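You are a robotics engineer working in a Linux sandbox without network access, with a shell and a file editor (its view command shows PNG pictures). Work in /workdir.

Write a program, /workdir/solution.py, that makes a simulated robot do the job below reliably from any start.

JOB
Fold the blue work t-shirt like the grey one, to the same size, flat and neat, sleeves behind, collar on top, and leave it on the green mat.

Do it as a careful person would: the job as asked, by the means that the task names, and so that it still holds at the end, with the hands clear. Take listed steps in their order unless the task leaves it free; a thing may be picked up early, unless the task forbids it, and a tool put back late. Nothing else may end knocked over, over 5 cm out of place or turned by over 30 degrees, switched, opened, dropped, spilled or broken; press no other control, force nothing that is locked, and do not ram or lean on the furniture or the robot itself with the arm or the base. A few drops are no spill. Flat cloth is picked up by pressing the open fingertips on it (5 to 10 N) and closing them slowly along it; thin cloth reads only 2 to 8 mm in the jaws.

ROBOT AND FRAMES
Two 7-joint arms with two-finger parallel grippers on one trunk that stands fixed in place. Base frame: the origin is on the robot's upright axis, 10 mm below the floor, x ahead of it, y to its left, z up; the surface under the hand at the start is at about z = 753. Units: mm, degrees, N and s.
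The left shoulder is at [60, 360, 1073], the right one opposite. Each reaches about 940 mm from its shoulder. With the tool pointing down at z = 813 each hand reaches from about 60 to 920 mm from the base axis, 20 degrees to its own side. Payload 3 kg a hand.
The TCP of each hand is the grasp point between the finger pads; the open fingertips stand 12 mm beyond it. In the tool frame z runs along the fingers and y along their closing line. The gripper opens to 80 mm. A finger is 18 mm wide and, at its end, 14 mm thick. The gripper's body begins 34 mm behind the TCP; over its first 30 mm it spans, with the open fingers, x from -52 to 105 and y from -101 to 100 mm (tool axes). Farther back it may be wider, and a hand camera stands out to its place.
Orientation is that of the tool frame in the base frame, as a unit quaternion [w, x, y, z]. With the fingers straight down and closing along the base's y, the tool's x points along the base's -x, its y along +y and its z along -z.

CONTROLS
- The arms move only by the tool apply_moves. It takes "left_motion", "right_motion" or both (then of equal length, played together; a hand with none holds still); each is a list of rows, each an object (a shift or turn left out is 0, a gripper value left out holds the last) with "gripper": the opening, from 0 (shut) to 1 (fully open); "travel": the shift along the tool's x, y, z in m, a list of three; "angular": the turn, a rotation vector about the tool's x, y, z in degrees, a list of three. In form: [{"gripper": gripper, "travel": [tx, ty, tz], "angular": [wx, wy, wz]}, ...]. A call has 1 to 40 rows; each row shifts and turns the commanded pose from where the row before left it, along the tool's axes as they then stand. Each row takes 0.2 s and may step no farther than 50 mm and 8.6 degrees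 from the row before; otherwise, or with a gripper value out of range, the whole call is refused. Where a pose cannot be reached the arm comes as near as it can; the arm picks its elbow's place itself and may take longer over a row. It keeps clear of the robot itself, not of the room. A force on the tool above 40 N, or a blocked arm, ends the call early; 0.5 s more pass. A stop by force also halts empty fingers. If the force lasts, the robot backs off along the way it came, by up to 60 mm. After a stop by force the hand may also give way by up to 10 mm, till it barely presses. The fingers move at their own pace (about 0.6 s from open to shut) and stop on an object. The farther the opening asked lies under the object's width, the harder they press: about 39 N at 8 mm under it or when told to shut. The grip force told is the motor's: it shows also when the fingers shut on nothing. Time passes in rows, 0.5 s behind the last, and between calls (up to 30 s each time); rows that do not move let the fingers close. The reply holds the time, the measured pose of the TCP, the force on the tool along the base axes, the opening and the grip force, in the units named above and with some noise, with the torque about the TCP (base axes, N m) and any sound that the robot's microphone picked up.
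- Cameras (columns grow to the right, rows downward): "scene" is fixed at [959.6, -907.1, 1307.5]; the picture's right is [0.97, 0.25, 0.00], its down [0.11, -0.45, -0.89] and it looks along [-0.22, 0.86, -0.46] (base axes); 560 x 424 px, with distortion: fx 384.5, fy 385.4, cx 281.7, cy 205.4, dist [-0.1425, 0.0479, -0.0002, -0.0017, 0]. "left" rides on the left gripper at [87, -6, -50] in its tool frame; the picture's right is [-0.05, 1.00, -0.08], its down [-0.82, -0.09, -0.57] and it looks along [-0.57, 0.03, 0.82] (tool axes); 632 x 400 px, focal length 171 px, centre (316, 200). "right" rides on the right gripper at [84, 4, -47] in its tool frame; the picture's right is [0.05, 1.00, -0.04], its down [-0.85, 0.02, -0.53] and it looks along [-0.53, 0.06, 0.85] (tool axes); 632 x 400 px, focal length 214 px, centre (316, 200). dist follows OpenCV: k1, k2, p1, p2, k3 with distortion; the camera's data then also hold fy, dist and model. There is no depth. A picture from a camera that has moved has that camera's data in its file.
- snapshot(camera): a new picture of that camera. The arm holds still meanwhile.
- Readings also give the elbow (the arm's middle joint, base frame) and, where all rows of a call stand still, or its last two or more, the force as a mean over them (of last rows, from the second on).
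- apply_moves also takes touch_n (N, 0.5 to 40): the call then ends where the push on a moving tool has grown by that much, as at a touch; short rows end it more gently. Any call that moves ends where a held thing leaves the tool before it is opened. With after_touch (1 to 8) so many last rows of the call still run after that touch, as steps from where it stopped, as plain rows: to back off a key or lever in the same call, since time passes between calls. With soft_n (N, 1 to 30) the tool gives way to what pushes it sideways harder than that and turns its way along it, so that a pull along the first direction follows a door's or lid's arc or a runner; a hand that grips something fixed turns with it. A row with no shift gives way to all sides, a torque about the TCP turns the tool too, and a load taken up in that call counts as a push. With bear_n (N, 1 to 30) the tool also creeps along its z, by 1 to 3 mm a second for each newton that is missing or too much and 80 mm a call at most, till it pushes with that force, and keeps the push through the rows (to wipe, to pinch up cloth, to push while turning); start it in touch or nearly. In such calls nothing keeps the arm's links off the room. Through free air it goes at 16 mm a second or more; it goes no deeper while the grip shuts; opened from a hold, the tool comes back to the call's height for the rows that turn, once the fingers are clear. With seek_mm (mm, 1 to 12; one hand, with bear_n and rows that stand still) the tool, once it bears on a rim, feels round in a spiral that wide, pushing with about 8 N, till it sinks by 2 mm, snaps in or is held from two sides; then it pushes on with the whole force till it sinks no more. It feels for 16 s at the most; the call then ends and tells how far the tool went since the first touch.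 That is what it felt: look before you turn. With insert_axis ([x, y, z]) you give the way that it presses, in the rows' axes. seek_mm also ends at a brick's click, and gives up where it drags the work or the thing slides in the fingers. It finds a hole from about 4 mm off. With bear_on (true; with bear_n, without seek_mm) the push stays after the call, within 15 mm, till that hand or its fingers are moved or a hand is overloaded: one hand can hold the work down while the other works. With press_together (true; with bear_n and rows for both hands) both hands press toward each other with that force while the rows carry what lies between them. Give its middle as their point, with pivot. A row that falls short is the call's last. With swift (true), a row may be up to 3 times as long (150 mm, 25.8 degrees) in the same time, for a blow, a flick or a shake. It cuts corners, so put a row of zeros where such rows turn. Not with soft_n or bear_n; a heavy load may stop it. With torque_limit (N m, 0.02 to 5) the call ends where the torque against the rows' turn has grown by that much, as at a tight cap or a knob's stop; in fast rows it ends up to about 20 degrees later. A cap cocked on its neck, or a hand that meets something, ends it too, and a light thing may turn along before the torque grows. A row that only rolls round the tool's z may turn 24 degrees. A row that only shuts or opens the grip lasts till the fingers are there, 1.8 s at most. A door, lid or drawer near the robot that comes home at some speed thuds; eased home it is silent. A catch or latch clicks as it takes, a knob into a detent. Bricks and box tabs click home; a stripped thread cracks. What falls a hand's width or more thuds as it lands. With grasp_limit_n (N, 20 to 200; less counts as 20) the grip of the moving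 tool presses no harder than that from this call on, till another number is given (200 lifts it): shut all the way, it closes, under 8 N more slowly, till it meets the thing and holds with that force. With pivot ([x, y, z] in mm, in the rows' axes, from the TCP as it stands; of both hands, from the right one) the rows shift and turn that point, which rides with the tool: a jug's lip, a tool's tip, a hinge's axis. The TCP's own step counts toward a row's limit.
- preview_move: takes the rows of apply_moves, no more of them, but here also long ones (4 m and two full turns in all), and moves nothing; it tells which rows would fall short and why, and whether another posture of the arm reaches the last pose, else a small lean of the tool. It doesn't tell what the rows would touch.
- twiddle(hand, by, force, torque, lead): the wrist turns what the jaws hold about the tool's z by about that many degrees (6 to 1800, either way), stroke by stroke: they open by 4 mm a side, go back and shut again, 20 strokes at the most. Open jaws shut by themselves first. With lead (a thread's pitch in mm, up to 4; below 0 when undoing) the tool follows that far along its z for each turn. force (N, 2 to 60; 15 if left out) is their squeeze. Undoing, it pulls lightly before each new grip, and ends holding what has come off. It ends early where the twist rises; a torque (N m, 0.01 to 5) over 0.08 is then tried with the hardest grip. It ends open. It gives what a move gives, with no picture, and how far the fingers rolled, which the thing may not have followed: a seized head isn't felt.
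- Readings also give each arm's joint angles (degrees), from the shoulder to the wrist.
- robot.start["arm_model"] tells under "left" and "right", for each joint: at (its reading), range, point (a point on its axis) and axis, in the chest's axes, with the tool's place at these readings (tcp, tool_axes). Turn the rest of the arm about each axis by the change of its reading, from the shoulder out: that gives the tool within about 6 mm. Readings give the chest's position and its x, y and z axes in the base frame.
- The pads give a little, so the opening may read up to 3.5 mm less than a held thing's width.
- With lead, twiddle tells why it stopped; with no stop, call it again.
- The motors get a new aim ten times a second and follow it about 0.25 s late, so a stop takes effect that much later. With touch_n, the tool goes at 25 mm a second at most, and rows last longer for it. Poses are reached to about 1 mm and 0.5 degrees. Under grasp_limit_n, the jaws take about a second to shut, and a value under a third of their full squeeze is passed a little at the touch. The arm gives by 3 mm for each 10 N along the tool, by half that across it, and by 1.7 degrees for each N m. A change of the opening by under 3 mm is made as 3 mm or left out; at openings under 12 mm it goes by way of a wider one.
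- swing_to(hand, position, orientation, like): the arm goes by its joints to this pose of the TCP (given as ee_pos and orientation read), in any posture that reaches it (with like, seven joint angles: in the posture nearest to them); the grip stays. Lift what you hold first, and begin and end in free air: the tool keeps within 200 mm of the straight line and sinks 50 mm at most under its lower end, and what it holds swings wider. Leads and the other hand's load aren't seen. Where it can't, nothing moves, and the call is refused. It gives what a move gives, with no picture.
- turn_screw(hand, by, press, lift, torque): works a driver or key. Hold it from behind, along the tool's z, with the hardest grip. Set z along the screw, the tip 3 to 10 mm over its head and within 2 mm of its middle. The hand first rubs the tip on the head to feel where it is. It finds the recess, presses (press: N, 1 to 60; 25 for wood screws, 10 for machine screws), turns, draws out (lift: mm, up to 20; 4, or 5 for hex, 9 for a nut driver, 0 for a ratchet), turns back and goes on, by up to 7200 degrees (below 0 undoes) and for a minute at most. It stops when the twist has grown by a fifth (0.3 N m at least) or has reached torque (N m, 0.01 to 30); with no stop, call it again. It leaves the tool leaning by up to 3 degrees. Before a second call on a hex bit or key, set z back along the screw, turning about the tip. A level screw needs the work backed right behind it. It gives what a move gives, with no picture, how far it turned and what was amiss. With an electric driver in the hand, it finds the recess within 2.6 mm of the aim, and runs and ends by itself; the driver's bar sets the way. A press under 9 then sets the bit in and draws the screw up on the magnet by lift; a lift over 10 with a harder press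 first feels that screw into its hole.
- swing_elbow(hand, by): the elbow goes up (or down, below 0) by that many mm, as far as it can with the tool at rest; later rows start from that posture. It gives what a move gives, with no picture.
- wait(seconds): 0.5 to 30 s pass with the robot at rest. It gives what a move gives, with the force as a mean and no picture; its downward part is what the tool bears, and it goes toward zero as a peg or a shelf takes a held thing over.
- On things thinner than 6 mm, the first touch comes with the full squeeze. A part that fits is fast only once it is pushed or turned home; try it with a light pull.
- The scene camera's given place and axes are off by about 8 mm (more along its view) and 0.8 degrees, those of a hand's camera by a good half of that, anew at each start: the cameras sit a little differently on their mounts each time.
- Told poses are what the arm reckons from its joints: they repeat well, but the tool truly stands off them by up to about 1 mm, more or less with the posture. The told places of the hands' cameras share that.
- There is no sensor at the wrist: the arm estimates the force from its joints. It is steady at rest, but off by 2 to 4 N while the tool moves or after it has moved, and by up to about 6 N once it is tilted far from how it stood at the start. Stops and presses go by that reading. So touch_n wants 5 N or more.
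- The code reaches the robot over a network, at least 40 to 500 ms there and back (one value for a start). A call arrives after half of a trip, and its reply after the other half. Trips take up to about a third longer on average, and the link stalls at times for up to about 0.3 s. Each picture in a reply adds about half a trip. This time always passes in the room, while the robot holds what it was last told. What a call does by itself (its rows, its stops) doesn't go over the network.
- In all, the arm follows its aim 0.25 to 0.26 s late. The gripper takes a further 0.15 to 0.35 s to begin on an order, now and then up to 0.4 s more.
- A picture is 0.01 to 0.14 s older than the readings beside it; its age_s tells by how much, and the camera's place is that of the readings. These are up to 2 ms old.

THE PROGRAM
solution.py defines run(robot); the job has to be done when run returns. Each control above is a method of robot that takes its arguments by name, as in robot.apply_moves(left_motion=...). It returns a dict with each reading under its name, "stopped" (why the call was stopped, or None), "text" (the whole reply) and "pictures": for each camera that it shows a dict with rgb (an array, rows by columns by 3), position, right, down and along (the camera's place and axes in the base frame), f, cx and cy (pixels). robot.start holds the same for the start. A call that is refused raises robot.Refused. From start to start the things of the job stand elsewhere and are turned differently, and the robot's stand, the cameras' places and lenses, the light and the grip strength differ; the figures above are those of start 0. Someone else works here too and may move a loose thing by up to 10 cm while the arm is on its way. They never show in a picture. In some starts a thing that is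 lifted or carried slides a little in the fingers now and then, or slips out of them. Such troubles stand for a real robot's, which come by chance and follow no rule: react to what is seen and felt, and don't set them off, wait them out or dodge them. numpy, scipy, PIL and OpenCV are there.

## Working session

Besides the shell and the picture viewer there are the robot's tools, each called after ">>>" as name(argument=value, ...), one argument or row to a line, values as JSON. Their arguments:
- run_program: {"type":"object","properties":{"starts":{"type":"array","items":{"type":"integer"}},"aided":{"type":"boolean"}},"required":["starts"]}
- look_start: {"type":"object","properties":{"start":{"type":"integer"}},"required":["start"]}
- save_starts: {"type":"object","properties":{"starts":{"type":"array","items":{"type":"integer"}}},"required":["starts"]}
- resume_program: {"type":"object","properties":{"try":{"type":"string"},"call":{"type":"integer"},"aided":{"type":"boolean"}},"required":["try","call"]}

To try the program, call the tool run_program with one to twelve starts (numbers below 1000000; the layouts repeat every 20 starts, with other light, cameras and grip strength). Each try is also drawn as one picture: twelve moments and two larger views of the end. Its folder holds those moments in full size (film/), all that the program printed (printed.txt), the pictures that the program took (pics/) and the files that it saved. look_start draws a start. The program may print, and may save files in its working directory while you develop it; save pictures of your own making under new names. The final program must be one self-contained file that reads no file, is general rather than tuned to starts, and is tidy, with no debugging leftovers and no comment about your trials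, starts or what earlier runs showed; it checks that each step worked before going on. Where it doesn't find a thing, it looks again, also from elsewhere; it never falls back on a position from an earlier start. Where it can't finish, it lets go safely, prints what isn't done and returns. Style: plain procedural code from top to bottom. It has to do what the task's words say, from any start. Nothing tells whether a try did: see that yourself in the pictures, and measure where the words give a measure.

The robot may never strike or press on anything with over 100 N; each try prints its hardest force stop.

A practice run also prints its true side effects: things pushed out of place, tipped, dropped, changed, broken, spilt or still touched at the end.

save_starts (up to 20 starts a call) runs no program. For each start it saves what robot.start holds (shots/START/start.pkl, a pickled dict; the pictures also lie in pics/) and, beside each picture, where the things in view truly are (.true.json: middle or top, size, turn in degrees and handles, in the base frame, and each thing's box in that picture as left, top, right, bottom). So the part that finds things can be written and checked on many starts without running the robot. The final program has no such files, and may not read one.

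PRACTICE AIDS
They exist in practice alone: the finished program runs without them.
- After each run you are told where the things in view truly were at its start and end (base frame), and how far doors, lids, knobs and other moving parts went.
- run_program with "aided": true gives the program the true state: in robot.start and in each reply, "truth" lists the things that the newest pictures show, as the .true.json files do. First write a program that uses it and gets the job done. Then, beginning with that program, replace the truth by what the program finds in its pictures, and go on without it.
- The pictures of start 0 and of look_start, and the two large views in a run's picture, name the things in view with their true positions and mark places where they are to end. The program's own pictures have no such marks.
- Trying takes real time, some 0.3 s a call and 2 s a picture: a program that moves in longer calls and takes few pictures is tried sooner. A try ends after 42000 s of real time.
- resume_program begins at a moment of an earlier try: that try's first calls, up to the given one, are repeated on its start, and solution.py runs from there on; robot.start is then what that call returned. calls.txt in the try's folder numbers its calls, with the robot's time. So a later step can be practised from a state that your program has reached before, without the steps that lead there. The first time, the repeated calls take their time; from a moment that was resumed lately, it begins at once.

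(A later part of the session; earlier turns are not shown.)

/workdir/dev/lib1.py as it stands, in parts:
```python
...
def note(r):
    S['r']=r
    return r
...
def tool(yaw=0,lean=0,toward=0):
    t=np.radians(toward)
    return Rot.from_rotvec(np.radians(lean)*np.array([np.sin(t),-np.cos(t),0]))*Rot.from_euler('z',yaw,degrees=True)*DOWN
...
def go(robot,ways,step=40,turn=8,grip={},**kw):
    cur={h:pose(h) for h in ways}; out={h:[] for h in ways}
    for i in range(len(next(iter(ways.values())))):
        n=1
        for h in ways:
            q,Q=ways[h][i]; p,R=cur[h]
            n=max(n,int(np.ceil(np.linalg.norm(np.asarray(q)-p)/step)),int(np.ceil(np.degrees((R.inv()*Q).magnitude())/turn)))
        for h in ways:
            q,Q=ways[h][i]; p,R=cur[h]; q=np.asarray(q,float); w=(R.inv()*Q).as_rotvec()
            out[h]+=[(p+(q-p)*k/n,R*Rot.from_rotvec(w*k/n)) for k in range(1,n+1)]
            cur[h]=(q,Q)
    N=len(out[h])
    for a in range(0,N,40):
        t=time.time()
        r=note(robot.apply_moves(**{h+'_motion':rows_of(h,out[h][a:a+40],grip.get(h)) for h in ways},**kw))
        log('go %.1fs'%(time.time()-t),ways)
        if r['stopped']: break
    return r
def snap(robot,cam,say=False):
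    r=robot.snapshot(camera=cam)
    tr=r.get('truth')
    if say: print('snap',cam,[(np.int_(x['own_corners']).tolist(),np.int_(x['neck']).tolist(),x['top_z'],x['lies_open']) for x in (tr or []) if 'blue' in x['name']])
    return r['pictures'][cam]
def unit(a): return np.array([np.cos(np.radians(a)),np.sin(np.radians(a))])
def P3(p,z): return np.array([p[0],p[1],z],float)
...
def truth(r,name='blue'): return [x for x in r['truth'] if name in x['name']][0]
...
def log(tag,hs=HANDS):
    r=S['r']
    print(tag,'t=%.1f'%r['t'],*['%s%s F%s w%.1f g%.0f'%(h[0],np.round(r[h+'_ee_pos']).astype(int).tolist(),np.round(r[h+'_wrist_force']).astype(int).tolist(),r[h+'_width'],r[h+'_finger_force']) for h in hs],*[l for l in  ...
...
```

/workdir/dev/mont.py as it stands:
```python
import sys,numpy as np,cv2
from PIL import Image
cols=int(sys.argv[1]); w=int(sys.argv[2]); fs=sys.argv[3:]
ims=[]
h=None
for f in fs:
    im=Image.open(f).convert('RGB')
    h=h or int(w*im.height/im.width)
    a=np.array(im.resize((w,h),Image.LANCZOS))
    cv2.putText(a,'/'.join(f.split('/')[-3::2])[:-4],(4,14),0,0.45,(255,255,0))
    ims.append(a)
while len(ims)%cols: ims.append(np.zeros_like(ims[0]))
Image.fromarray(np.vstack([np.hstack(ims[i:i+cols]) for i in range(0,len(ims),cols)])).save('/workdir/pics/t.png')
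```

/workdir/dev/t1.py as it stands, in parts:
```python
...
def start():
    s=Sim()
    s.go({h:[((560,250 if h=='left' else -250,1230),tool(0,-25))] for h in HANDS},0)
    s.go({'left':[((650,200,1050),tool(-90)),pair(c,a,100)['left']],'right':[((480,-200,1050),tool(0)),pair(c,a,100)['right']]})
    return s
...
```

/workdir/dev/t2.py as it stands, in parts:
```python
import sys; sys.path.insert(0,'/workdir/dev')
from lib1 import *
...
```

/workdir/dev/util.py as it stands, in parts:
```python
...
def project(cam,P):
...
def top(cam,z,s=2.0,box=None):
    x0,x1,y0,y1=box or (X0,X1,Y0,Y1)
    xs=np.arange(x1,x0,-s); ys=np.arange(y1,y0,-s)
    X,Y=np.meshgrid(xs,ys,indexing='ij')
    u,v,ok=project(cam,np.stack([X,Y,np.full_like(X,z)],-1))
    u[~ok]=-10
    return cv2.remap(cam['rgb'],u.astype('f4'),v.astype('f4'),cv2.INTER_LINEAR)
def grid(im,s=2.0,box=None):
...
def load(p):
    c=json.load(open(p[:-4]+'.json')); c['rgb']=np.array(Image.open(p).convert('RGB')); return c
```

View /workdir/pics/t.png

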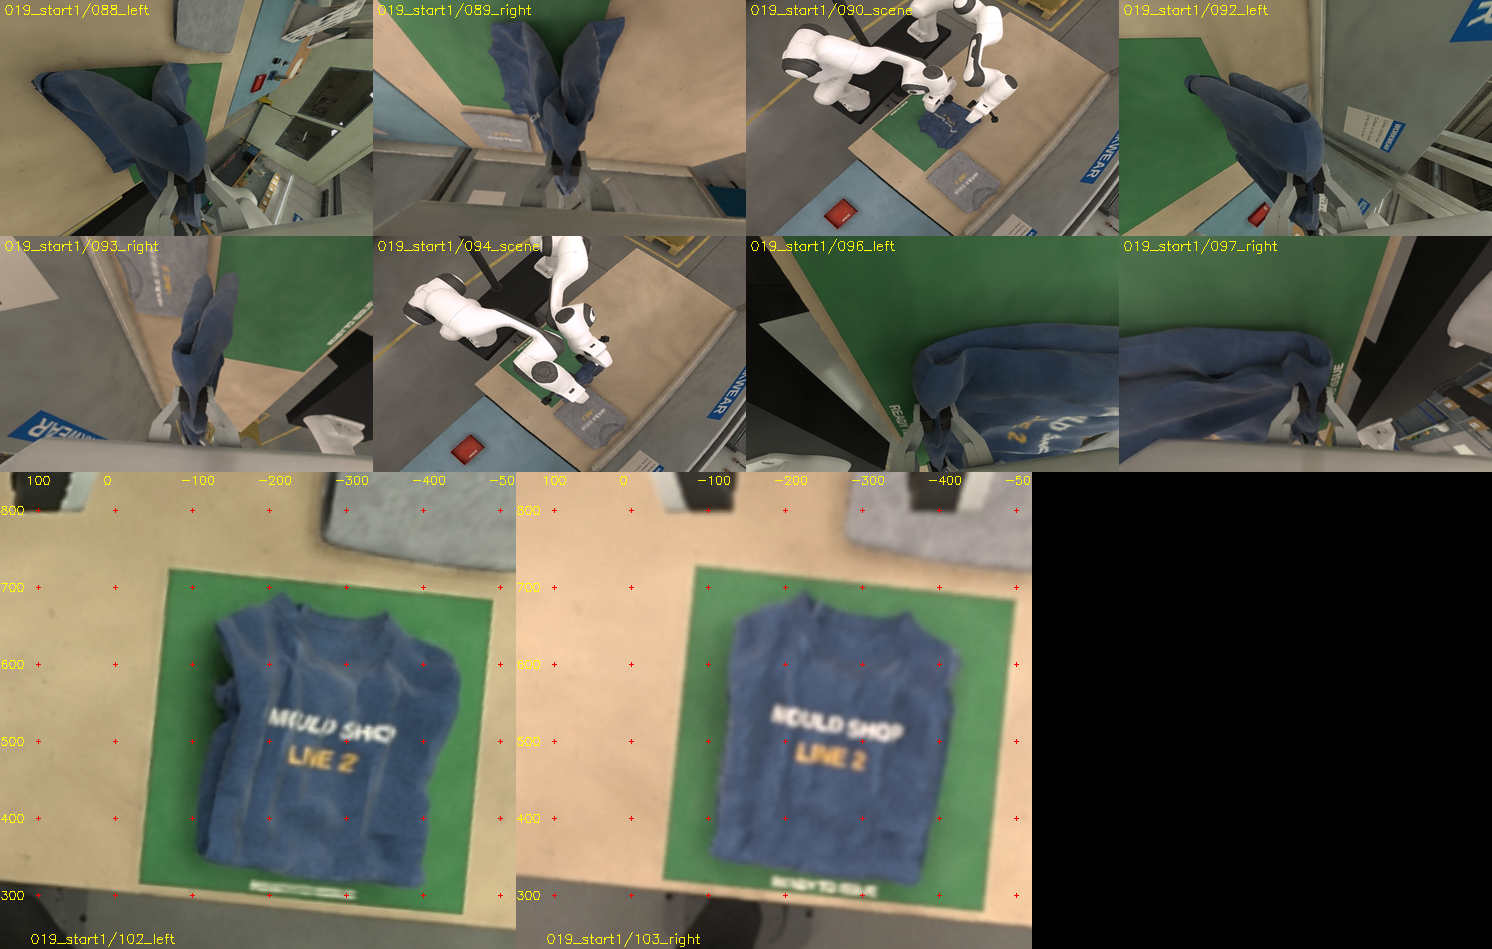

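```bash
cd /workdir && tail -3 runs/019_start1/calls.txt; tail -3 runs/016_start1/calls.txt; cat >> dev/lib1.py <<'EOF'
def survey(robot,c,zt,h='right'):
    for dx,dy in ((0,0),(-70,0),(0,-80),(70,0),(0,80)):
        go(robot,{h:[((c[0]+90+dx,c[1]+dy,zt+270),tool(0,-25))]},step=49,turn=8.5,grip={h:1})
        snap(robot,h,dy>0)
EOF
cat dev/lib1.py > solution.py; cat >> solution.py <<'EOF'
def run(robot):
    note(robot.start)
    survey(robot,(501,-274),747)
EOF
cat > dev/hmap.py <<'EOF'
import sys; sys.path.insert(0,'/workdir/dev')
from util import *
def hmap(cams,z0,box,s=1.5):
    zs=np.arange(-6,75,2.); cost=[]
    for z in zs:
        ims=[np.log(top(c,z0+z,s,box).astype('f4').sum(2)+20) for c in cams]
        ims=[cv2.GaussianBlur(a,(0,0),0.8)-cv2.GaussianBlur(a,(0,0),5) for a in ims]
        ims=np.array([a/np.sqrt(cv2.GaussianBlur(a*a,(0,0),4)+1e-4) for a in ims])
        cost.append(cv2.GaussianBlur(ims.var(0),(0,0),5))
    k=np.argmin(cost,0); H=cv2.medianBlur(zs[k].astype('f4'),5)
    x0,x1,y0,y1=box
    X,Y=np.meshgrid(np.arange(x1,x0,-s),np.arange(y1,y0,-s),indexing='ij')
    u,v,ok=project(cams[0],np.stack([X,Y,z0+cv2.GaussianBlur(H,(0,0),5)],-1))
    return H,cv2.remap(cams[0]['rgb'],u.astype('f4'),v.astype('f4'),cv2.INTER_LINEAR)
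if __name__=='__main__':
    z0=float(sys.argv[1]); cx,cy=map(float,sys.argv[2].split(',')); box=(cx-240,cx+240,cy-240,cy+240); fs=sys.argv[3:]; rows=[]
    for i in range(0,len(fs),5):
        H,im=hmap([load(f) for f in fs[i:i+5]],z0,box)
        col=cv2.applyColorMap(np.clip(H*4,0,255).astype('u1'),cv2.COLORMAP_JET)[...,::-1]
        col=cv2.resize(col,None,fx=1.5,fy=1.5); im=cv2.resize(im,None,fx=1.5,fy=1.5)
        for a in range(20,470,30):
            for b in range(20,470,30): cv2.putText(col,'%d'%H[int(a/1.5),int(b/1.5)],(b-7,a+4),0,0.35,(0,0,0))
        rows.append(np.hstack([grid(np.clip(im*1.4,0,255).astype('u1'),1,box),col]))
    Image.fromarray(np.vstack(rows)).save('/workdir/pics/t.png')
EOF
```

```text
75 154.8 s apply_moves
76 155.3 s snapshot
77 155.8 s snapshot
75 159.1 s apply_moves
76 159.4 s snapshot
77 159.8 s snapshot
```

>>> resume_program(
  try="019_start1",
  call=77,
  aided=true,
)

```text
start 1: the program ran to its end; ended at 168 s after 10 calls; force stops 0; side effects: none; picture: runs/020_start1/film.png
truly, at the start (base frame, mm): green mat top [501.0, -274.0, 750.0], turned -96.0 degrees; blue work t-shirt middle [604.0, 376.0, 751.0], its own corners (two of the hem, then the upper outer ends) [[496.0, 698.0, 749.0], [713.0, 258.0, 755.0], [686.0, -14.0, 748.0], [760.0, 706.0, 748.0]], the middle of its top edge [853.0, 333.0, 749.0], 75% lying open
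truly, at the end (base frame, mm): green mat top [501.0, -274.0, 750.0], turned -96.0 degrees; blue work t-shirt middle [486.0, -259.0, 765.0], its own corners (two of the hem, then the upper outer ends) [[607.0, -169.0, 759.0], [576.0, -378.0, 753.0], [553.0, -266.0, 758.0], [578.0, -247.0, 764.0]], the middle of its top edge [670.0, -286.0, 752.0], 30% lying open
go 1.6s t=157.8 r[591, -274, 1017] F[-1, -2, 0] w79.8 g0
go 1.0s t=159.6 r[521, -274, 1016] F[0, 0, -1] w79.8 g0
go 1.6s t=162.3 r[591, -353, 1017] F[-1, -1, -1] w79.8 g0
go 1.2s t=164.4 r[661, -274, 1016] F[-2, -3, -1] w79.8 g0
go 1.7s t=167.1 r[592, -196, 1017] F[-1, -1, -1] w79.8 g0
snap right [([[607, -169, 759], [576, -378, 753], [553, -266, 758], [578, -247, 764]], [670, -286, 752], 805.0, 0.3)]
```

```bash
cd /workdir; python3 dev/hmap.py 750 501,-274 $(ls runs/020_start1/pics/*.png | tail -5)
```

```text
(no output)
```

View /workdir/pics/t.png

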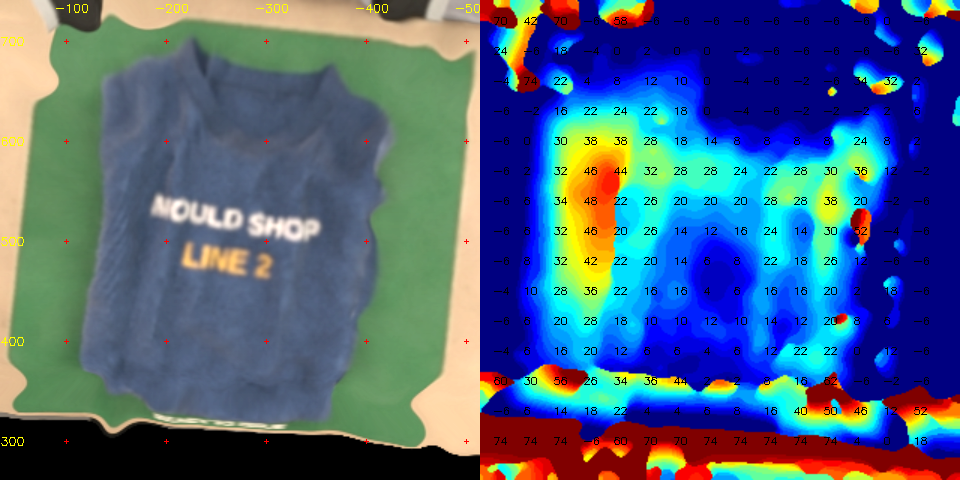

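```bash
cd /workdir && sed -i 's/c\[0\]+90+dx/c[0]+40+dx/; s/zt+270),tool(0,-25)/zt+300),tool(0,-25)/' dev/lib1.py; cat dev/lib1.py > solution.py; cat >> solution.py <<'EOF'
def run(robot):
    note(robot.start)
    h='right'; R=tool(84)
    for p in ((560,-155),(470,-160)):
        go(robot,{h:[(P3(p,850),R),(P3(p,795),R),(P3(p,778),R),(P3(p,778),R),(P3(p,795),R),(P3(p,850),R)]},step=45,grip={h:0.4})
        snap(robot,h,1)
    survey(robot,(501,-274),747)
EOF
```

```text
(no output)
```

>>> resume_program(
  try="019_start1",
  call=77,
  aided=true,
)

```text
start 1: the program ran to its end; ended at 178 s after 14 calls; force stops 0; side effects: none; picture: runs/021_start1/film.png
truly, at the start (base frame, mm): green mat top [501.0, -274.0, 750.0], turned -96.0 degrees; blue work t-shirt middle [604.0, 376.0, 751.0], its own corners (two of the hem, then the upper outer ends) [[496.0, 698.0, 749.0], [713.0, 258.0, 755.0], [686.0, -14.0, 748.0], [760.0, 706.0, 748.0]], the middle of its top edge [853.0, 333.0, 749.0], 75% lying open
truly, at the end (base frame, mm): green mat top [501.0, -274.0, 750.0], turned -96.0 degrees; blue work t-shirt middle [486.0, -259.0, 764.0], its own corners (two of the hem, then the upper outer ends) [[609.0, -169.0, 754.0], [576.0, -378.0, 753.0], [553.0, -266.0, 758.0], [578.0, -247.0, 764.0]], the middle of its top edge [670.0, -286.0, 752.0], 30% lying open
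go 25.4s t=160.6 r[560, -154, 850] F[0, 1, 0] w31.9 g0
snap right [([[610, -169, 755], [576, -378, 753], [553, -266, 758], [578, -247, 764]], [670, -286, 752], 802.0, 0.3)]
go 18.2s t=163.9 r[470, -160, 850] F[0, 1, -1] w31.9 g0
snap right [([[609, -169, 754], [576, -378, 753], [553, -266, 758], [578, -247, 764]], [670, -286, 752], 802.0, 0.3)]
go 2.4s t=167.5 r[540, -274, 1048] F[1, -2, -1] w79.8 g0
go 1.5s t=170.0 r[472, -273, 1046] F[0, -1, -1] w79.8 g0
go 1.7s t=172.7 r[541, -353, 1047] F[0, -1, -1] w79.8 g0
go 1.7s t=175.3 r[611, -275, 1047] F[-2, 0, 0] w79.8 g0
go 1.1s t=177.2 r[540, -194, 1047] F[0, -1, -1] w79.8 g0
snap right [([[609, -169, 754], [576, -378, 753], [553, -266, 758], [578, -247, 764]], [670, -286, 752], 802.0, 0.3)]
```

```bash
cd /workdir; python3 dev/hmap.py 744 501,-274 $(ls runs/021_start1/pics/*.png | tail -5)
```

```text
(no output)
```

View /workdir/pics/t.png

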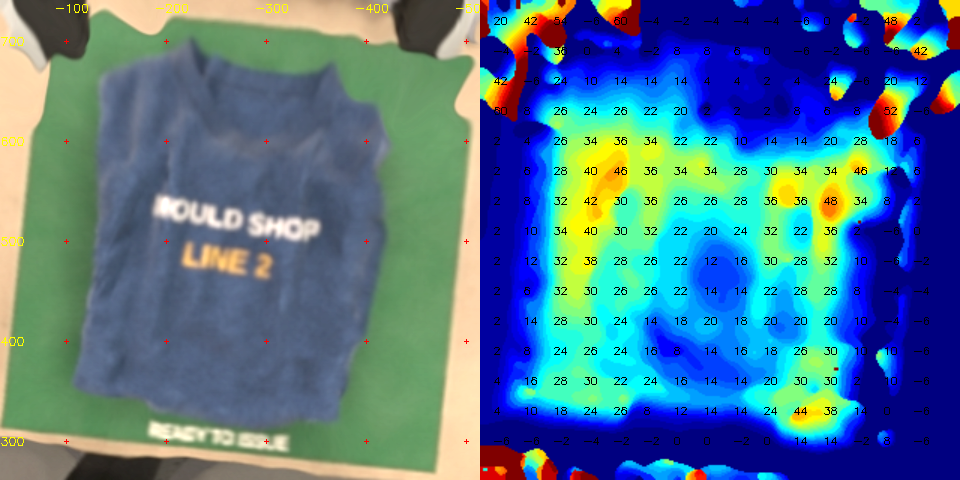

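```bash
cd /workdir && python3 dev/mont.py 5 316 $(for i in $(seq 0 19); do echo shots/$i/pics/000_left.png; done); python3 - <<'EOF'
import pickle
s=pickle.load(open('/workdir/shots/3/start.pkl','rb')); print(s.keys()); print({k:v for k,v in s['pictures']['scene'].items() if k!='rgb'})
for i in range(20):
    s=pickle.load(open(f'/workdir/shots/{i}/start.pkl','rb')); print(i,s['left_ee_pos'],s['right_ee_pos'],s['left_orientation'],s['right_orientation'],s['chest position'])
EOF
```

```text
dict_keys(['stopped', 'text', 't', 'left_ee_pos', 'left_orientation', 'left_wrist_force', 'left_moment', 'left_width', 'left_finger_force', 'left_joint angles', 'left_elbow', 'right_ee_pos', 'right_orientation', 'right_wrist_force', 'right_moment', 'right_width', 'right_finger_force', 'right_joint angles', 'right_elbow', 'chest position', 'chest axes', 'pictures', 'arm_model'])
{'position': array([1005. , -933.8, 1158.8]), 'right': array([0.9514, 0.3081, 0.    ]), 'down': array([ 0.1031, -0.3186, -0.9423]), 'along': array([-0.2903,  0.8965, -0.3348]), 'f': 384.5, 'cx': 284.8, 'cy': 211.6, 'fy': 385.0, 'dist': array([-0.1035,  0.006 , -0.0005,  0.0003,  0.    ]), 'model': 'radial', 'age_s': 0.032}
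0 [622.2, 316.1, 1091.4] [662.6, -149.7, 1085.2] [0.0, 0.0, 1.0, 0.0] [0.001, 0.001, 1.0, 0.0] [0.0, -0.0, 1073.0]
1 [472.6, 259.3, 1020.1] [597.8, -208.6, 1028.9] [0.0, 0.001, 1.0, 0.0] [0.0, 0.0, 1.0, 0.0] [-0.0, -0.0, 1073.0]
2 [568.3, 306.9, 1020.2] [505.1, -196.5, 1050.1] [0.0, 0.0, 1.0, 0.0] [0.0, 0.0, 1.0, 0.0] [0.0, -0.1, 1073.0]
3 [568.0, 311.9, 986.3] [577.3, -144.1, 1017.6] [0.0, 0.0, 1.0, 0.0] [0.0, 0.0, 1.0, 0.0] [-0.0, -0.1, 1072.9]
4 [515.5, 291.3, 985.0] [686.5, -132.5, 1018.1] [0.0, 0.0, 1.0, 0.0] [0.0, 0.0, 1.0, 0.0] [-0.0, -0.0, 1073.0]
5 [422.5, 415.8, 1040.0] [408.0, -45.7, 1067.3] [0.001, 0.0, 1.0, 0.0] [0.001, 0.0, 1.0, 0.0] [-0.0, 0.0, 1072.9]
6 [561.9, 383.8, 976.1] [584.6, -155.7, 1008.3] [0.0, -0.001, 1.0, 0.0] [0.0, 0.0, 1.0, 0.0] [0.1, 0.1, 1073.0]
7 [453.6, 264.4, 992.4] [578.9, -220.8, 1036.2] [0.0, -0.001, 1.0, 0.0] [-0.001, 0.0, 1.0, 0.0] [0.0, -0.0, 1073.0]
8 [493.3, 412.9, 1000.1] [482.0, -55.5, 975.5] [0.0, 0.0, 1.0, 0.0] [0.0, 0.001, 1.0, 0.0] [0.0, 0.1, 1073.1]
9 [538.2, 210.9, 1033.7] [593.5, -298.8, 993.0] [0.0, -0.001, 1.0, -0.001] [0.0, 0.0, 1.0, 0.0] [-0.1, 0.2, 1073.0]
10 [498.0, 216.9, 1068.7] [579.6, -128.1, 1043.6] [0.0, 0.001, 1.0, 0.0] [0.0, 0.0, 1.0, -0.001] [-0.1, 0.2, 1072.8]
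11 [664.1, 201.2, 1047.2] [446.4, -331.5, 1048.8] [0.0, 0.0, 1.0, 0.0] [0.0, 0.001, 1.0, 0.0] [0.2, -0.1, 1073.0]
12 [513.6, 87.8, 984.1] [531.0, -433.2, 1017.3] [0.0, 0.0, 1.0, 0.0] [-0.001, 0.0, 1.0, 0.0] [-0.1, 0.1, 1073.1]
13 [564.7, 153.1, 1053.1] [627.4, -300.7, 983.8] [0.0, -0.001, 1.0, 0.0] [0.0, 0.0, 1.0, 0.0] [0.0, -0.0, 1073.0]
14 [413.2, 331.9, 1019.8] [660.5, -139.2, 1082.4] [0.0, 0.0, 1.0, 0.0] [0.0, 0.0, 1.0, 0.0] [0.3, 0.2, 1072.9]
15 [496.4, 368.1, 1072.5] [571.2, -3.8, 997.5] [0.0, 0.0, 1.0, 0.0] [0.0, 0.0, 1.0, 0.0] [-0.1, -0.0, 1072.8]
16 [596.6, 324.4, 969.8] [585.7, -203.3, 972.6] [0.0, 0.0, 1.0, 0.0] [0.001, 0.0, 1.0, 0.0] [0.1, -0.0, 1073.0]
17 [447.6, 338.3, 1016.7] [513.2, -91.0, 1046.0] [0.0, 0.0, 1.0, 0.0] [0.0, 0.0, 1.0, 0.0] [-0.1, 0.0, 1073.1]
18 [535.7, 288.4, 1067.0] [617.1, -243.1, 1066.4] [0.0, -0.001, 1.0, 0.0] [0.0, 0.0, 1.0, 0.0] [0.1, 0.1, 1073.3]
19 [482.2, 54.6, 1024.0] [496.9, -422.7, 976.3] [0.0, 0.0, 1.0, 0.0] [0.0, 0.0, 1.0, 0.0] [-0.1, -0.0, 1073.0]
```

View /workdir/pics/t.png

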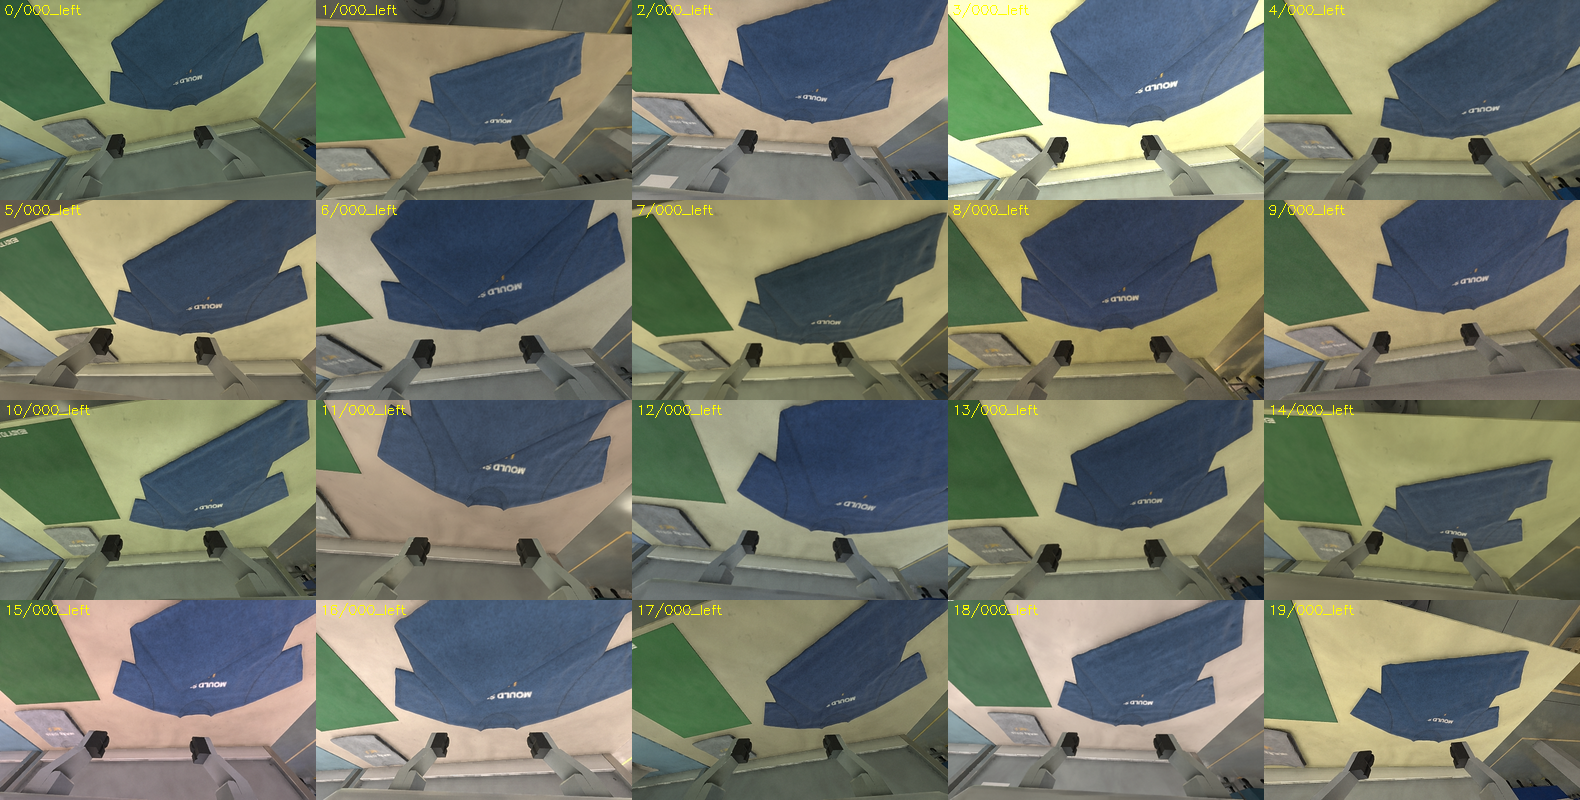

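```bash
cd /workdir; cat dev/lib1.py > solution.py; cat >> solution.py <<'EOF'
def run(robot):
    note(robot.start)
    t0=time.time()
    m=truth(robot.start,'mat'); a=m['yaw']+90; c=np.array(m['top'][:2]); U=unit(a); V=unit(a+90)
    go(robot,{'left':[((560,400,1300),tool(0,-12))],'right':[((520,-250,1300),tool(0,-15))]},step=49,turn=8.5)
    snap(robot,'left'); snap(robot,'right')
    go(robot,{'right':[(P3(c+250*U-90*V,1130),tool(a,10,a))]},step=49,turn=8.5)
    snap(robot,'right')
    go(robot,{'right':[(P3(c+60*U+60*V,800),tool(a))]},step=49,turn=8.5,grip={'right':60/80})
    go(robot,{'right':[(P3(c+60*U+60*V,730),tool(a))]},step=3,touch_n=6)
    r=note(robot.apply_moves(right_motion=[{}]*5,bear_n=7)); log('bear',['right'])
    print('dz',r['right_ee_pos'][2]-m['top'][2],'wall',round(t0%10000),round(time.time()%10000))
    go(robot,{'right':[(P3(c,900),tool(a))]},step=49)
EOF
sed -i "s/^        log('go %.1fs'%(time.time()-t),ways)/        if kw or 'reach' in r['text']: log('go %.1fs'%(time.time()-t),ways)/" solution.py
```

```text
(no output)
```

>>> run_program(
  starts=[0,1,2,3,4,5,6,7,8,9],
  aided=true,
)

```text
start 0: the program ran to its end; ended at 17 s after 9 calls; force stops 0; side effects: none; picture: runs/022_start0/film.png
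truly, at the start (base frame, mm): green mat top [629.0, -207.0, 753.0], turned -80.0 degrees; blue work t-shirt middle [614.0, 451.0, 753.0], its own corners (two of the hem, then the upper outer ends) [[423.0, 731.0, 752.0], [751.0, 367.0, 758.0], [799.0, 99.0, 751.0], [674.0, 812.0, 751.0]], the middle of its top edge [866.0, 478.0, 752.0], 75% lying open
truly, at the end (base frame, mm): green mat top [629.0, -207.0, 753.0], turned -80.0 degrees; blue work t-shirt middle [614.0, 451.0, 753.0], its own corners (two of the hem, then the upper outer ends) [[423.0, 731.0, 752.0], [751.0, 367.0, 758.0], [799.0, 99.0, 751.0], [674.0, 812.0, 751.0]], the middle of its top edge [866.0, 478.0, 752.0], 75% lying open
go 1.3s t=5.7 r[819, -254, 1159] F[-1, 0, 2] w80.0 g0 right hand out of reach, approached as far as the arm can: row 8 (row 8: the arm is stretched; short by 32.0 mm and 2.0 degrees)
go 1.5s t=13.0 r[677, -137, 766] F[0, 0, 2] w60.0 g0 stopped in row 13 (right hand): the force on the tool changed by as much as was asked; the commanded pose now lies on the row's line, as far along as the tool got
bear t=14.8 r[677, -137, 766] F[-2, 0, 6] w60.0 g0
dz 12.5 wall 7596 7604

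start 1: the program ran to its end; ended at 16 s after 9 calls; force stops 0; side effects: none; picture: runs/022_start1/film.png
truly, at the start (base frame, mm): green mat top [501.0, -274.0, 750.0], turned -96.0 degrees; blue work t-shirt middle [604.0, 376.0, 751.0], its own corners (two of the hem, then the upper outer ends) [[496.0, 698.0, 749.0], [713.0, 258.0, 755.0], [686.0, -14.0, 748.0], [760.0, 706.0, 748.0]], the middle of its top edge [853.0, 333.0, 749.0], 75% lying open
truly, at the end (base frame, mm): green mat top [501.0, -274.0, 750.0], turned -96.0 degrees; blue work t-shirt middle [604.0, 376.0, 751.0], its own corners (two of the hem, then the upper outer ends) [[496.0, 698.0, 749.0], [713.0, 258.0, 755.0], [686.0, -14.0, 748.0], [760.0, 706.0, 748.0]], the middle of its top edge [853.0, 333.0, 749.0], 75% lying open
go 1.4s t=12.3 r[567, -220, 763] F[0, 0, 1] w60.0 g0 stopped in row 14 (right hand): the force on the tool changed by as much as was asked; the commanded pose now lies on the row's line, as far along as the tool got
bear t=14.1 r[567, -220, 763] F[-2, 0, 7] w60.0 g0
dz 12.700000000000045 wall 7607 7615

start 2: the program ran to its end; ended at 17 s after 9 calls; force stops 0; side effects: none; picture: runs/022_start2/film.png
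truly, at the start (base frame, mm): green mat top [519.0, -269.0, 739.0], turned -87.0 degrees; blue work t-shirt middle [609.0, 381.0, 739.0], its own corners (two of the hem, then the upper outer ends) [[483.0, 696.0, 738.0], [725.0, 269.0, 744.0], [713.0, -2.0, 737.0], [745.0, 720.0, 737.0]], the middle of its top edge [861.0, 353.0, 737.0], 74% lying open
truly, at the end (base frame, mm): green mat top [519.0, -269.0, 739.0], turned -87.0 degrees; blue work t-shirt middle [609.0, 381.0, 739.0], its own corners (two of the hem, then the upper outer ends) [[483.0, 696.0, 738.0], [725.0, 269.0, 744.0], [713.0, -2.0, 737.0], [745.0, 720.0, 737.0]], the middle of its top edge [861.0, 353.0, 737.0], 74% lying open
go 1.9s t=13.2 r[576, -207, 751] F[0, 0, 0] w60.0 g0 stopped in row 19 (right hand): the force on the tool changed by as much as was asked; the commanded pose now lies on the row's line, as far along as the tool got
bear t=15.0 r[576, -207, 751] F[0, -2, 7] w60.3 g2
dz 11.899999999999977 wall 7595 7603

start 3: the program ran to its end; ended at 15 s after 9 calls; force stops 0; side effects: none; picture: runs/022_start3/film.png
truly, at the start (base frame, mm): green mat top [622.0, -221.0, 750.0], turned -77.0 degrees; blue work t-shirt middle [518.0, 462.0, 750.0], its own corners (two of the hem, then the upper outer ends) [[316.0, 734.0, 749.0], [658.0, 383.0, 755.0], [717.0, 117.0, 748.0], [564.0, 824.0, 748.0]], the middle of its top edge [768.0, 498.0, 748.0], 75% lying open
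truly, at the end (base frame, mm): green mat top [622.0, -221.0, 750.0], turned -77.0 degrees; blue work t-shirt middle [518.0, 462.0, 750.0], its own corners (two of the hem, then the upper outer ends) [[316.0, 734.0, 749.0], [658.0, 383.0, 755.0], [717.0, 117.0, 748.0], [564.0, 824.0, 748.0]], the middle of its top edge [768.0, 498.0, 748.0], 75% lying open; folded grey t-shirt middle [1041.0, -152.0, 756.0], turned -79.0 degrees
go 1.1s t=5.0 r[823, -253, 1156] F[0, -2, 0] w80.0 g0 right hand out of reach, approached as far as the arm can: row 8 (row 8: the arm is stretched; short by 23.0 mm and 2.0 degrees)
go 1.5s t=11.9 r[668, -149, 762] F[0, 0, -1] w60.0 g0 stopped in row 16 (right hand): the force on the tool changed by as much as was asked; the commanded pose now lies on the row's line, as far along as the tool got
bear t=13.5 r[668, -149, 762] F[-3, -1, 7] w59.9 g0
dz 12.200000000000045 wall 7617 7625

start 4: the program ran to its end; ended at 14 s after 9 calls; force stops 0; side effects: none; picture: runs/022_start4/film.png
truly, at the start (base frame, mm): green mat top [475.0, -225.0, 752.0], turned -90.0 degrees; blue work t-shirt middle [582.0, 461.0, 752.0], its own corners (two of the hem, then the upper outer ends) [[385.0, 737.0, 751.0], [721.0, 380.0, 757.0], [775.0, 113.0, 750.0], [634.0, 823.0, 750.0]], the middle of its top edge [833.0, 493.0, 750.0], 75% lying open; folded grey t-shirt middle [917.0, -293.0, 759.0], turned -93.0 degrees
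truly, at the end (base frame, mm): green mat top [475.0, -225.0, 752.0], turned -90.0 degrees; blue work t-shirt middle [582.0, 461.0, 752.0], its own corners (two of the hem, then the upper outer ends) [[385.0, 737.0, 751.0], [721.0, 380.0, 757.0], [775.0, 113.0, 750.0], [634.0, 823.0, 750.0]], the middle of its top edge [833.0, 493.0, 750.0], 75% lying open
go 1.6s t=9.9 r[536, -163, 764] F[1, -1, 0] w59.8 g0 stopped in row 14 (right hand): the force on the tool changed by as much as was asked; the commanded pose now lies on the row's line, as far along as the tool got
bear t=11.5 r[536, -164, 764] F[-1, -1, 7] w59.8 g0
dz 12.0 wall 7617 7623

start 5: the program ran to its end; ended at 17 s after 9 calls; force stops 0; side effects: none; picture: runs/022_start5/film.png
truly, at the start (base frame, mm): green mat top [595.0, -70.0, 741.0], turned -75.0 degrees; blue work t-shirt middle [506.0, 561.0, 742.0], its own corners (two of the hem, then the upper outer ends) [[301.0, 831.0, 740.0], [647.0, 484.0, 746.0], [709.0, 218.0, 739.0], [548.0, 924.0, 739.0]], the middle of its top edge [756.0, 600.0, 740.0], 75% lying open
truly, at the end (base frame, mm): green mat top [595.0, -70.0, 741.0], turned -75.0 degrees; blue work t-shirt middle [506.0, 561.0, 742.0], its own corners (two of the hem, then the upper outer ends) [[301.0, 831.0, 740.0], [647.0, 484.0, 746.0], [709.0, 218.0, 739.0], [548.0, 924.0, 739.0]], the middle of its top edge [756.0, 600.0, 740.0], 75% lying open
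go 1.2s t=5.7 r[785, -127, 1167] F[-1, -1, 0] w80.0 g0 right hand out of reach, approached as far as the arm can: row 8 (row 8: the arm is stretched; short by 45.0 mm and 3.0 degrees)
go 1.7s t=13.0 r[636, 4, 754] F[-1, -1, 0] w60.0 g0 stopped in row 18 (right hand): the force on the tool changed by as much as was asked; the commanded pose now lies on the row's line, as far along as the tool got
bear t=14.6 r[637, 4, 754] F[-4, -2, 6] w59.8 g0
dz 12.600000000000023 wall 7596 7604

start 6: the program ran to its end; ended at 18 s after 9 calls; force stops 0; side effects: none; picture: runs/022_start6/film.png
truly, at the start (base frame, mm): green mat top [561.0, -234.0, 738.0], turned -81.0 degrees; blue work t-shirt middle [549.0, 433.0, 739.0], its own corners (two of the hem, then the upper outer ends) [[337.0, 699.0, 738.0], [692.0, 360.0, 743.0], [760.0, 96.0, 737.0], [582.0, 798.0, 737.0]], the middle of its top edge [798.0, 479.0, 737.0], 75% lying open
truly, at the end (base frame, mm): green mat top [561.0, -234.0, 738.0], turned -81.0 degrees; blue work t-shirt middle [549.0, 433.0, 739.0], its own corners (two of the hem, then the upper outer ends) [[337.0, 699.0, 738.0], [692.0, 360.0, 743.0], [760.0, 96.0, 737.0], [582.0, 798.0, 737.0]], the middle of its top edge [798.0, 479.0, 737.0], 75% lying open
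go 1.8s t=13.7 r[612, -165, 751] F[0, 1, 4] w60.0 g0 stopped in row 19 (right hand): the force on the tool changed by as much as was asked; the commanded pose now lies on the row's line, as far along as the tool got
bear t=15.5 r[612, -165, 751] F[-2, 0, 8] w60.0 g0
dz 12.799999999999955 wall 7617 7625

start 7: the program ran to its end; ended at 16 s after 9 calls; force stops 0; side effects: none; picture: runs/022_start7/film.png
truly, at the start (base frame, mm): green mat top [512.0, -275.0, 751.0], turned -84.0 degrees; blue work t-shirt middle [564.0, 397.0, 751.0], its own corners (two of the hem, then the upper outer ends) [[423.0, 706.0, 750.0], [685.0, 291.0, 756.0], [687.0, 19.0, 749.0], [684.0, 743.0, 749.0]], the middle of its top edge [817.0, 381.0, 750.0], 75% lying open
truly, at the end (base frame, mm): green mat top [512.0, -275.0, 751.0], turned -84.0 degrees; blue work t-shirt middle [564.0, 397.0, 751.0], its own corners (two of the hem, then the upper outer ends) [[423.0, 706.0, 750.0], [685.0, 291.0, 756.0], [687.0, 19.0, 749.0], [684.0, 743.0, 749.0]], the middle of its top edge [817.0, 381.0, 750.0], 75% lying open
go 1.5s t=12.6 r[565, -209, 763] F[0, 1, -1] w59.9 g0 stopped in row 15 (right hand): the force on the tool changed by as much as was asked; the commanded pose now lies on the row's line, as far along as the tool got
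bear t=14.4 r[565, -209, 763] F[-2, 0, 6] w59.9 g0
dz 12.100000000000023 wall 7596 7604

start 8: the program ran to its end; ended at 15 s after 9 calls; force stops 0; side effects: none; picture: runs/022_start8/film.png
truly, at the start (base frame, mm): green mat top [475.0, -190.0, 740.0], turned -89.0 degrees; blue work t-shirt middle [503.0, 440.0, 740.0], its own corners (two of the hem, then the upper outer ends) [[350.0, 742.0, 739.0], [628.0, 339.0, 745.0], [641.0, 66.0, 738.0], [609.0, 789.0, 738.0]], the middle of its top edge [756.0, 433.0, 738.0], 75% lying open
truly, at the end (base frame, mm): green mat top [475.0, -190.0, 740.0], turned -89.0 degrees; blue work t-shirt middle [503.0, 440.0, 740.0], its own corners (two of the hem, then the upper outer ends) [[350.0, 742.0, 739.0], [628.0, 339.0, 745.0], [641.0, 66.0, 738.0], [609.0, 789.0, 738.0]], the middle of its top edge [756.0, 433.0, 738.0], 75% lying open
go 1.8s t=12.1 r[534, -129, 752] F[2, 1, 0] w60.1 g0 stopped in row 18 (right hand): the force on the tool changed by as much as was asked; the commanded pose now lies on the row's line, as far along as the tool got
bear t=13.8 r[535, -129, 752] F[0, -1, 8] w60.1 g0
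dz 11.799999999999955 wall 7595 7603

start 9: the program ran to its end; ended at 18 s after 9 calls; force stops 0; side effects: none; picture: runs/022_start9/film.png
truly, at the start (base frame, mm): green mat top [569.0, -286.0, 749.0], turned -83.0 degrees; blue work t-shirt middle [550.0, 388.0, 749.0], its own corners (two of the hem, then the upper outer ends) [[386.0, 685.0, 748.0], [679.0, 292.0, 754.0], [701.0, 20.0, 747.0], [644.0, 741.0, 747.0]], the middle of its top edge [803.0, 391.0, 748.0], 75% lying open
truly, at the end (base frame, mm): green mat top [569.0, -286.0, 749.0], turned -83.0 degrees; blue work t-shirt middle [550.0, 388.0, 749.0], its own corners (two of the hem, then the upper outer ends) [[386.0, 685.0, 748.0], [679.0, 292.0, 754.0], [701.0, 20.0, 747.0], [644.0, 741.0, 747.0]], the middle of its top edge [803.0, 391.0, 748.0], 75% lying open
go 1.7s t=13.9 r[622, -218, 761] F[1, 0, -2] w59.9 g0 stopped in row 15 (right hand): the force on the tool changed by as much as was asked; the commanded pose now lies on the row's line, as far along as the tool got
bear t=16.0 r[622, -217, 761] F[-2, 0, 6] w59.9 g0
dz 12.299999999999955 wall 7584 7593
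```

```bash
cd /workdir && ls runs/022_start0/pics/*.png; python3 - <<'EOF'
import sys,glob; sys.path.insert(0,'/workdir/dev')
from util import *
rows=[]
for i in (0,3,5,6,7,8):
    fs=sorted(glob.glob(f'/workdir/runs/022_start{i}/pics/*.png'))[-3:]
    boxes=[(200,1350,-300,1050),(200,1350,-700,400),(200,1350,-700,400)]
    rows.append(np.hstack([top(load(f),747,4.6,b) for f,b in zip(fs,boxes)]))
Image.fromarray(np.hstack([np.vstack(rows[:3]),np.vstack(rows[3:])])).save('/workdir/pics/t.png')
EOF
```

```text
runs/022_start0/pics/000_left.png
runs/022_start0/pics/000_right.png
runs/022_start0/pics/000_scene.png
runs/022_start0/pics/002_left.png
runs/022_start0/pics/003_right.png
runs/022_start0/pics/006_right.png
```

View /workdir/pics/t.png

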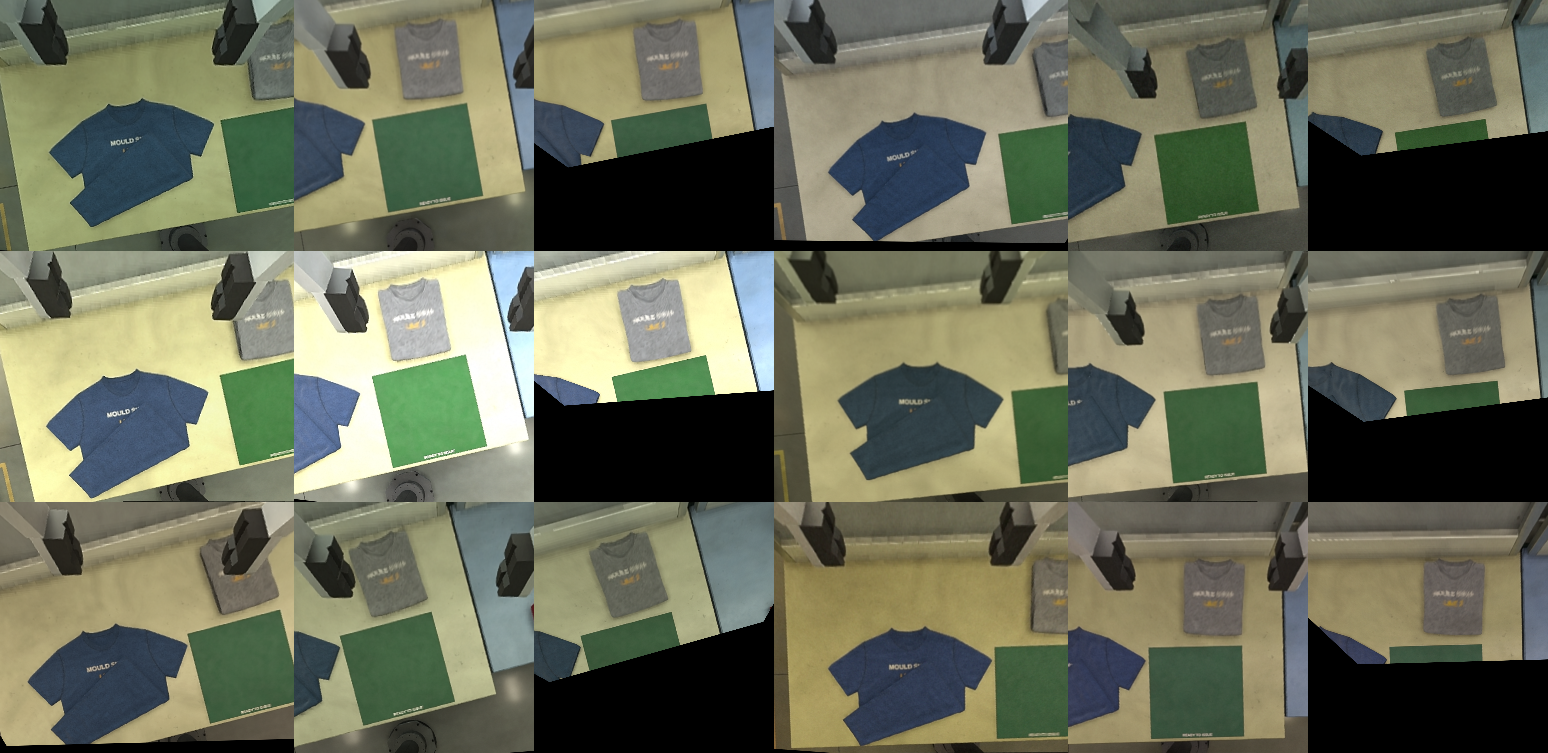

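```bash
cd /workdir && cat > dev/lay.py <<'EOF'
import sys,json; sys.path.insert(0,'/workdir/dev')
import numpy as np
def unit(a): return np.array([np.cos(np.radians(a)),np.sin(np.radians(a))])
def layout(i):
    T=json.load(open(f'/workdir/shots/{i%20}/pics/000_scene.true.json'))['things']
    for c in ('left','right'): T+=json.load(open(f'/workdir/shots/{i%20}/pics/000_{c}.true.json'))['things']
    m=[t for t in T if 'mat' in t['name']][0]; b=[t for t in T if 'blue' in t['name']][0]
    a=m['yaw']+90; U,V=unit(a),unit(a+90); edge=U@m['top'][:2]-230
    f=lambda p: np.array([U@p[:2]-edge,V@p[:2]])
    oc=np.array(b['own_corners'])[:,:2]; d=oc[3]-oc[2]
    return dict(a=a,edge=edge,z=m['top'][2]-3,mat=f(m['top']),neck=f(b['neck']),yaw=np.degrees(np.arctan2(-d[0],d[1]))-a,ls=f([60,360]),rs=f([60,-360]),oc=np.array([f(p) for p in oc]))
if __name__=='__main__':
    from arm import M
    m=M['left']; print(np.round(np.array(m['point'])-m['tcp']))
    for i in range(20):
        L=layout(i); p=L['neck']-225*unit(L['yaw'])-295*unit(L['yaw']+90)
        print(i,*[(k,np.round(L[k]).astype(int).tolist()) for k in ('a','edge','mat','neck','yaw','ls','rs')],'sleeve',int(np.linalg.norm(p-L['rs'])))
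EOF
python3 dev/lay.py
```

```text
[[-562.   44.  -18.]
 [-562.   44.  -18.]
 [-552.   43.  297.]
 [-469.   37.  295.]
 [ -88.    7.  207.]
 [ -88.    7.  207.]
 [   0.    0.  100.]]
0 ('a', 10) ('edge', 353) ('mat', [230, -313]) ('neck', [582, 320]) ('yaw', 0) ('ls', [-232, 344]) ('rs', [-357, -365]) sleeve 813
1 ('a', -6) ('edge', 297) ('mat', [230, -220]) ('neck', [517, 420]) ('yaw', 0) ('ls', [-275, 364]) ('rs', [-200, -352]) sleeve 684
2 ('a', 3) ('edge', 274) ('mat', [230, -296]) ('neck', [604, 307]) ('yaw', -6) ('ls', [-195, 356]) ('rs', [-233, -363]) sleeve 707
3 ('a', 13) ('edge', 326) ('mat', [230, -355]) ('neck', [534, 312]) ('yaw', -1) ('ls', [-187, 337]) ('rs', [-349, -364]) sleeve 758
4 ('a', 0) ('edge', 245) ('mat', [230, -225]) ('neck', [588, 493]) ('yaw', 11) ('ls', [-185, 360]) ('rs', [-185, -360]) sleeve 801
5 ('a', 15) ('edge', 327) ('mat', [230, -222]) ('neck', [559, 384]) ('yaw', -2) ('ls', [-175, 332]) ('rs', [-362, -363]) sleeve 825
6 ('a', 9) ('edge', 287) ('mat', [230, -319]) ('neck', [576, 348]) ('yaw', 5) ('ls', [-172, 346]) ('rs', [-285, -365]) sleeve 773
7 ('a', 6) ('edge', 250) ('mat', [230, -327]) ('neck', [602, 294]) ('yaw', -6) ('ls', [-153, 352]) ('rs', [-228, -364]) sleeve 694
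8 ('a', 1) ('edge', 242) ('mat', [230, -198]) ('neck', [522, 420]) ('yaw', 2) ('ls', [-175, 359]) ('rs', [-188, -361]) sleeve 687
9 ('a', 7) ('edge', 300) ('mat', [230, -353]) ('neck', [545, 290]) ('yaw', -2) ('ls', [-196, 350]) ('rs', [-284, -365]) sleeve 697
10 ('a', 3) ('edge', 375) ('mat', [230, -270]) ('neck', [574, 386]) ('yaw', 6) ('ls', [-296, 356]) ('rs', [-334, -363]) sleeve 833
11 ('a', -6) ('edge', 294) ('mat', [230, -343]) ('neck', [530, 339]) ('yaw', 0) ('ls', [-272, 364]) ('rs', [-196, -352]) sleeve 638
12 ('a', -1) ('edge', 238) ('mat', [230, -380]) ('neck', [557, 267]) ('yaw', -4) ('ls', [-184, 361]) ('rs', [-171, -359]) sleeve 594
13 ('a', 0) ('edge', 344) ('mat', [230, -372]) ('neck', [544, 321]) ('yaw', 4) ('ls', [-284, 360]) ('rs', [-284, -360]) sleeve 726
14 ('a', 1) ('edge', 248) ('mat', [230, -202]) ('neck', [605, 445]) ('yaw', -2) ('ls', [-181, 359]) ('rs', [-194, -361]) sleeve 766
15 ('a', 8) ('edge', 264) ('mat', [230, -211]) ('neck', [558, 462]) ('yaw', 1) ('ls', [-155, 348]) ('rs', [-255, -365]) sleeve 793
16 ('a', 9) ('edge', 353) ('mat', [230, -375]) ('neck', [555, 253]) ('yaw', -5) ('ls', [-237, 346]) ('rs', [-350, -365]) sleeve 738
17 ('a', 14) ('edge', 311) ('mat', [230, -258]) ('neck', [583, 411]) ('yaw', 6) ('ls', [-165, 335]) ('rs', [-339, -364]) sleeve 860
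18 ('a', -1) ('edge', 326) ('mat', [230, -242]) ('neck', [565, 398]) ('yaw', 2) ('ls', [-273, 361]) ('rs', [-260, -359]) sleeve 760
19 ('a', -11) ('edge', 281) ('mat', [230, -382]) ('neck', [548, 273]) ('yaw', -2) ('ls', [-291, 365]) ('rs', [-154, -342]) sleeve 570
```

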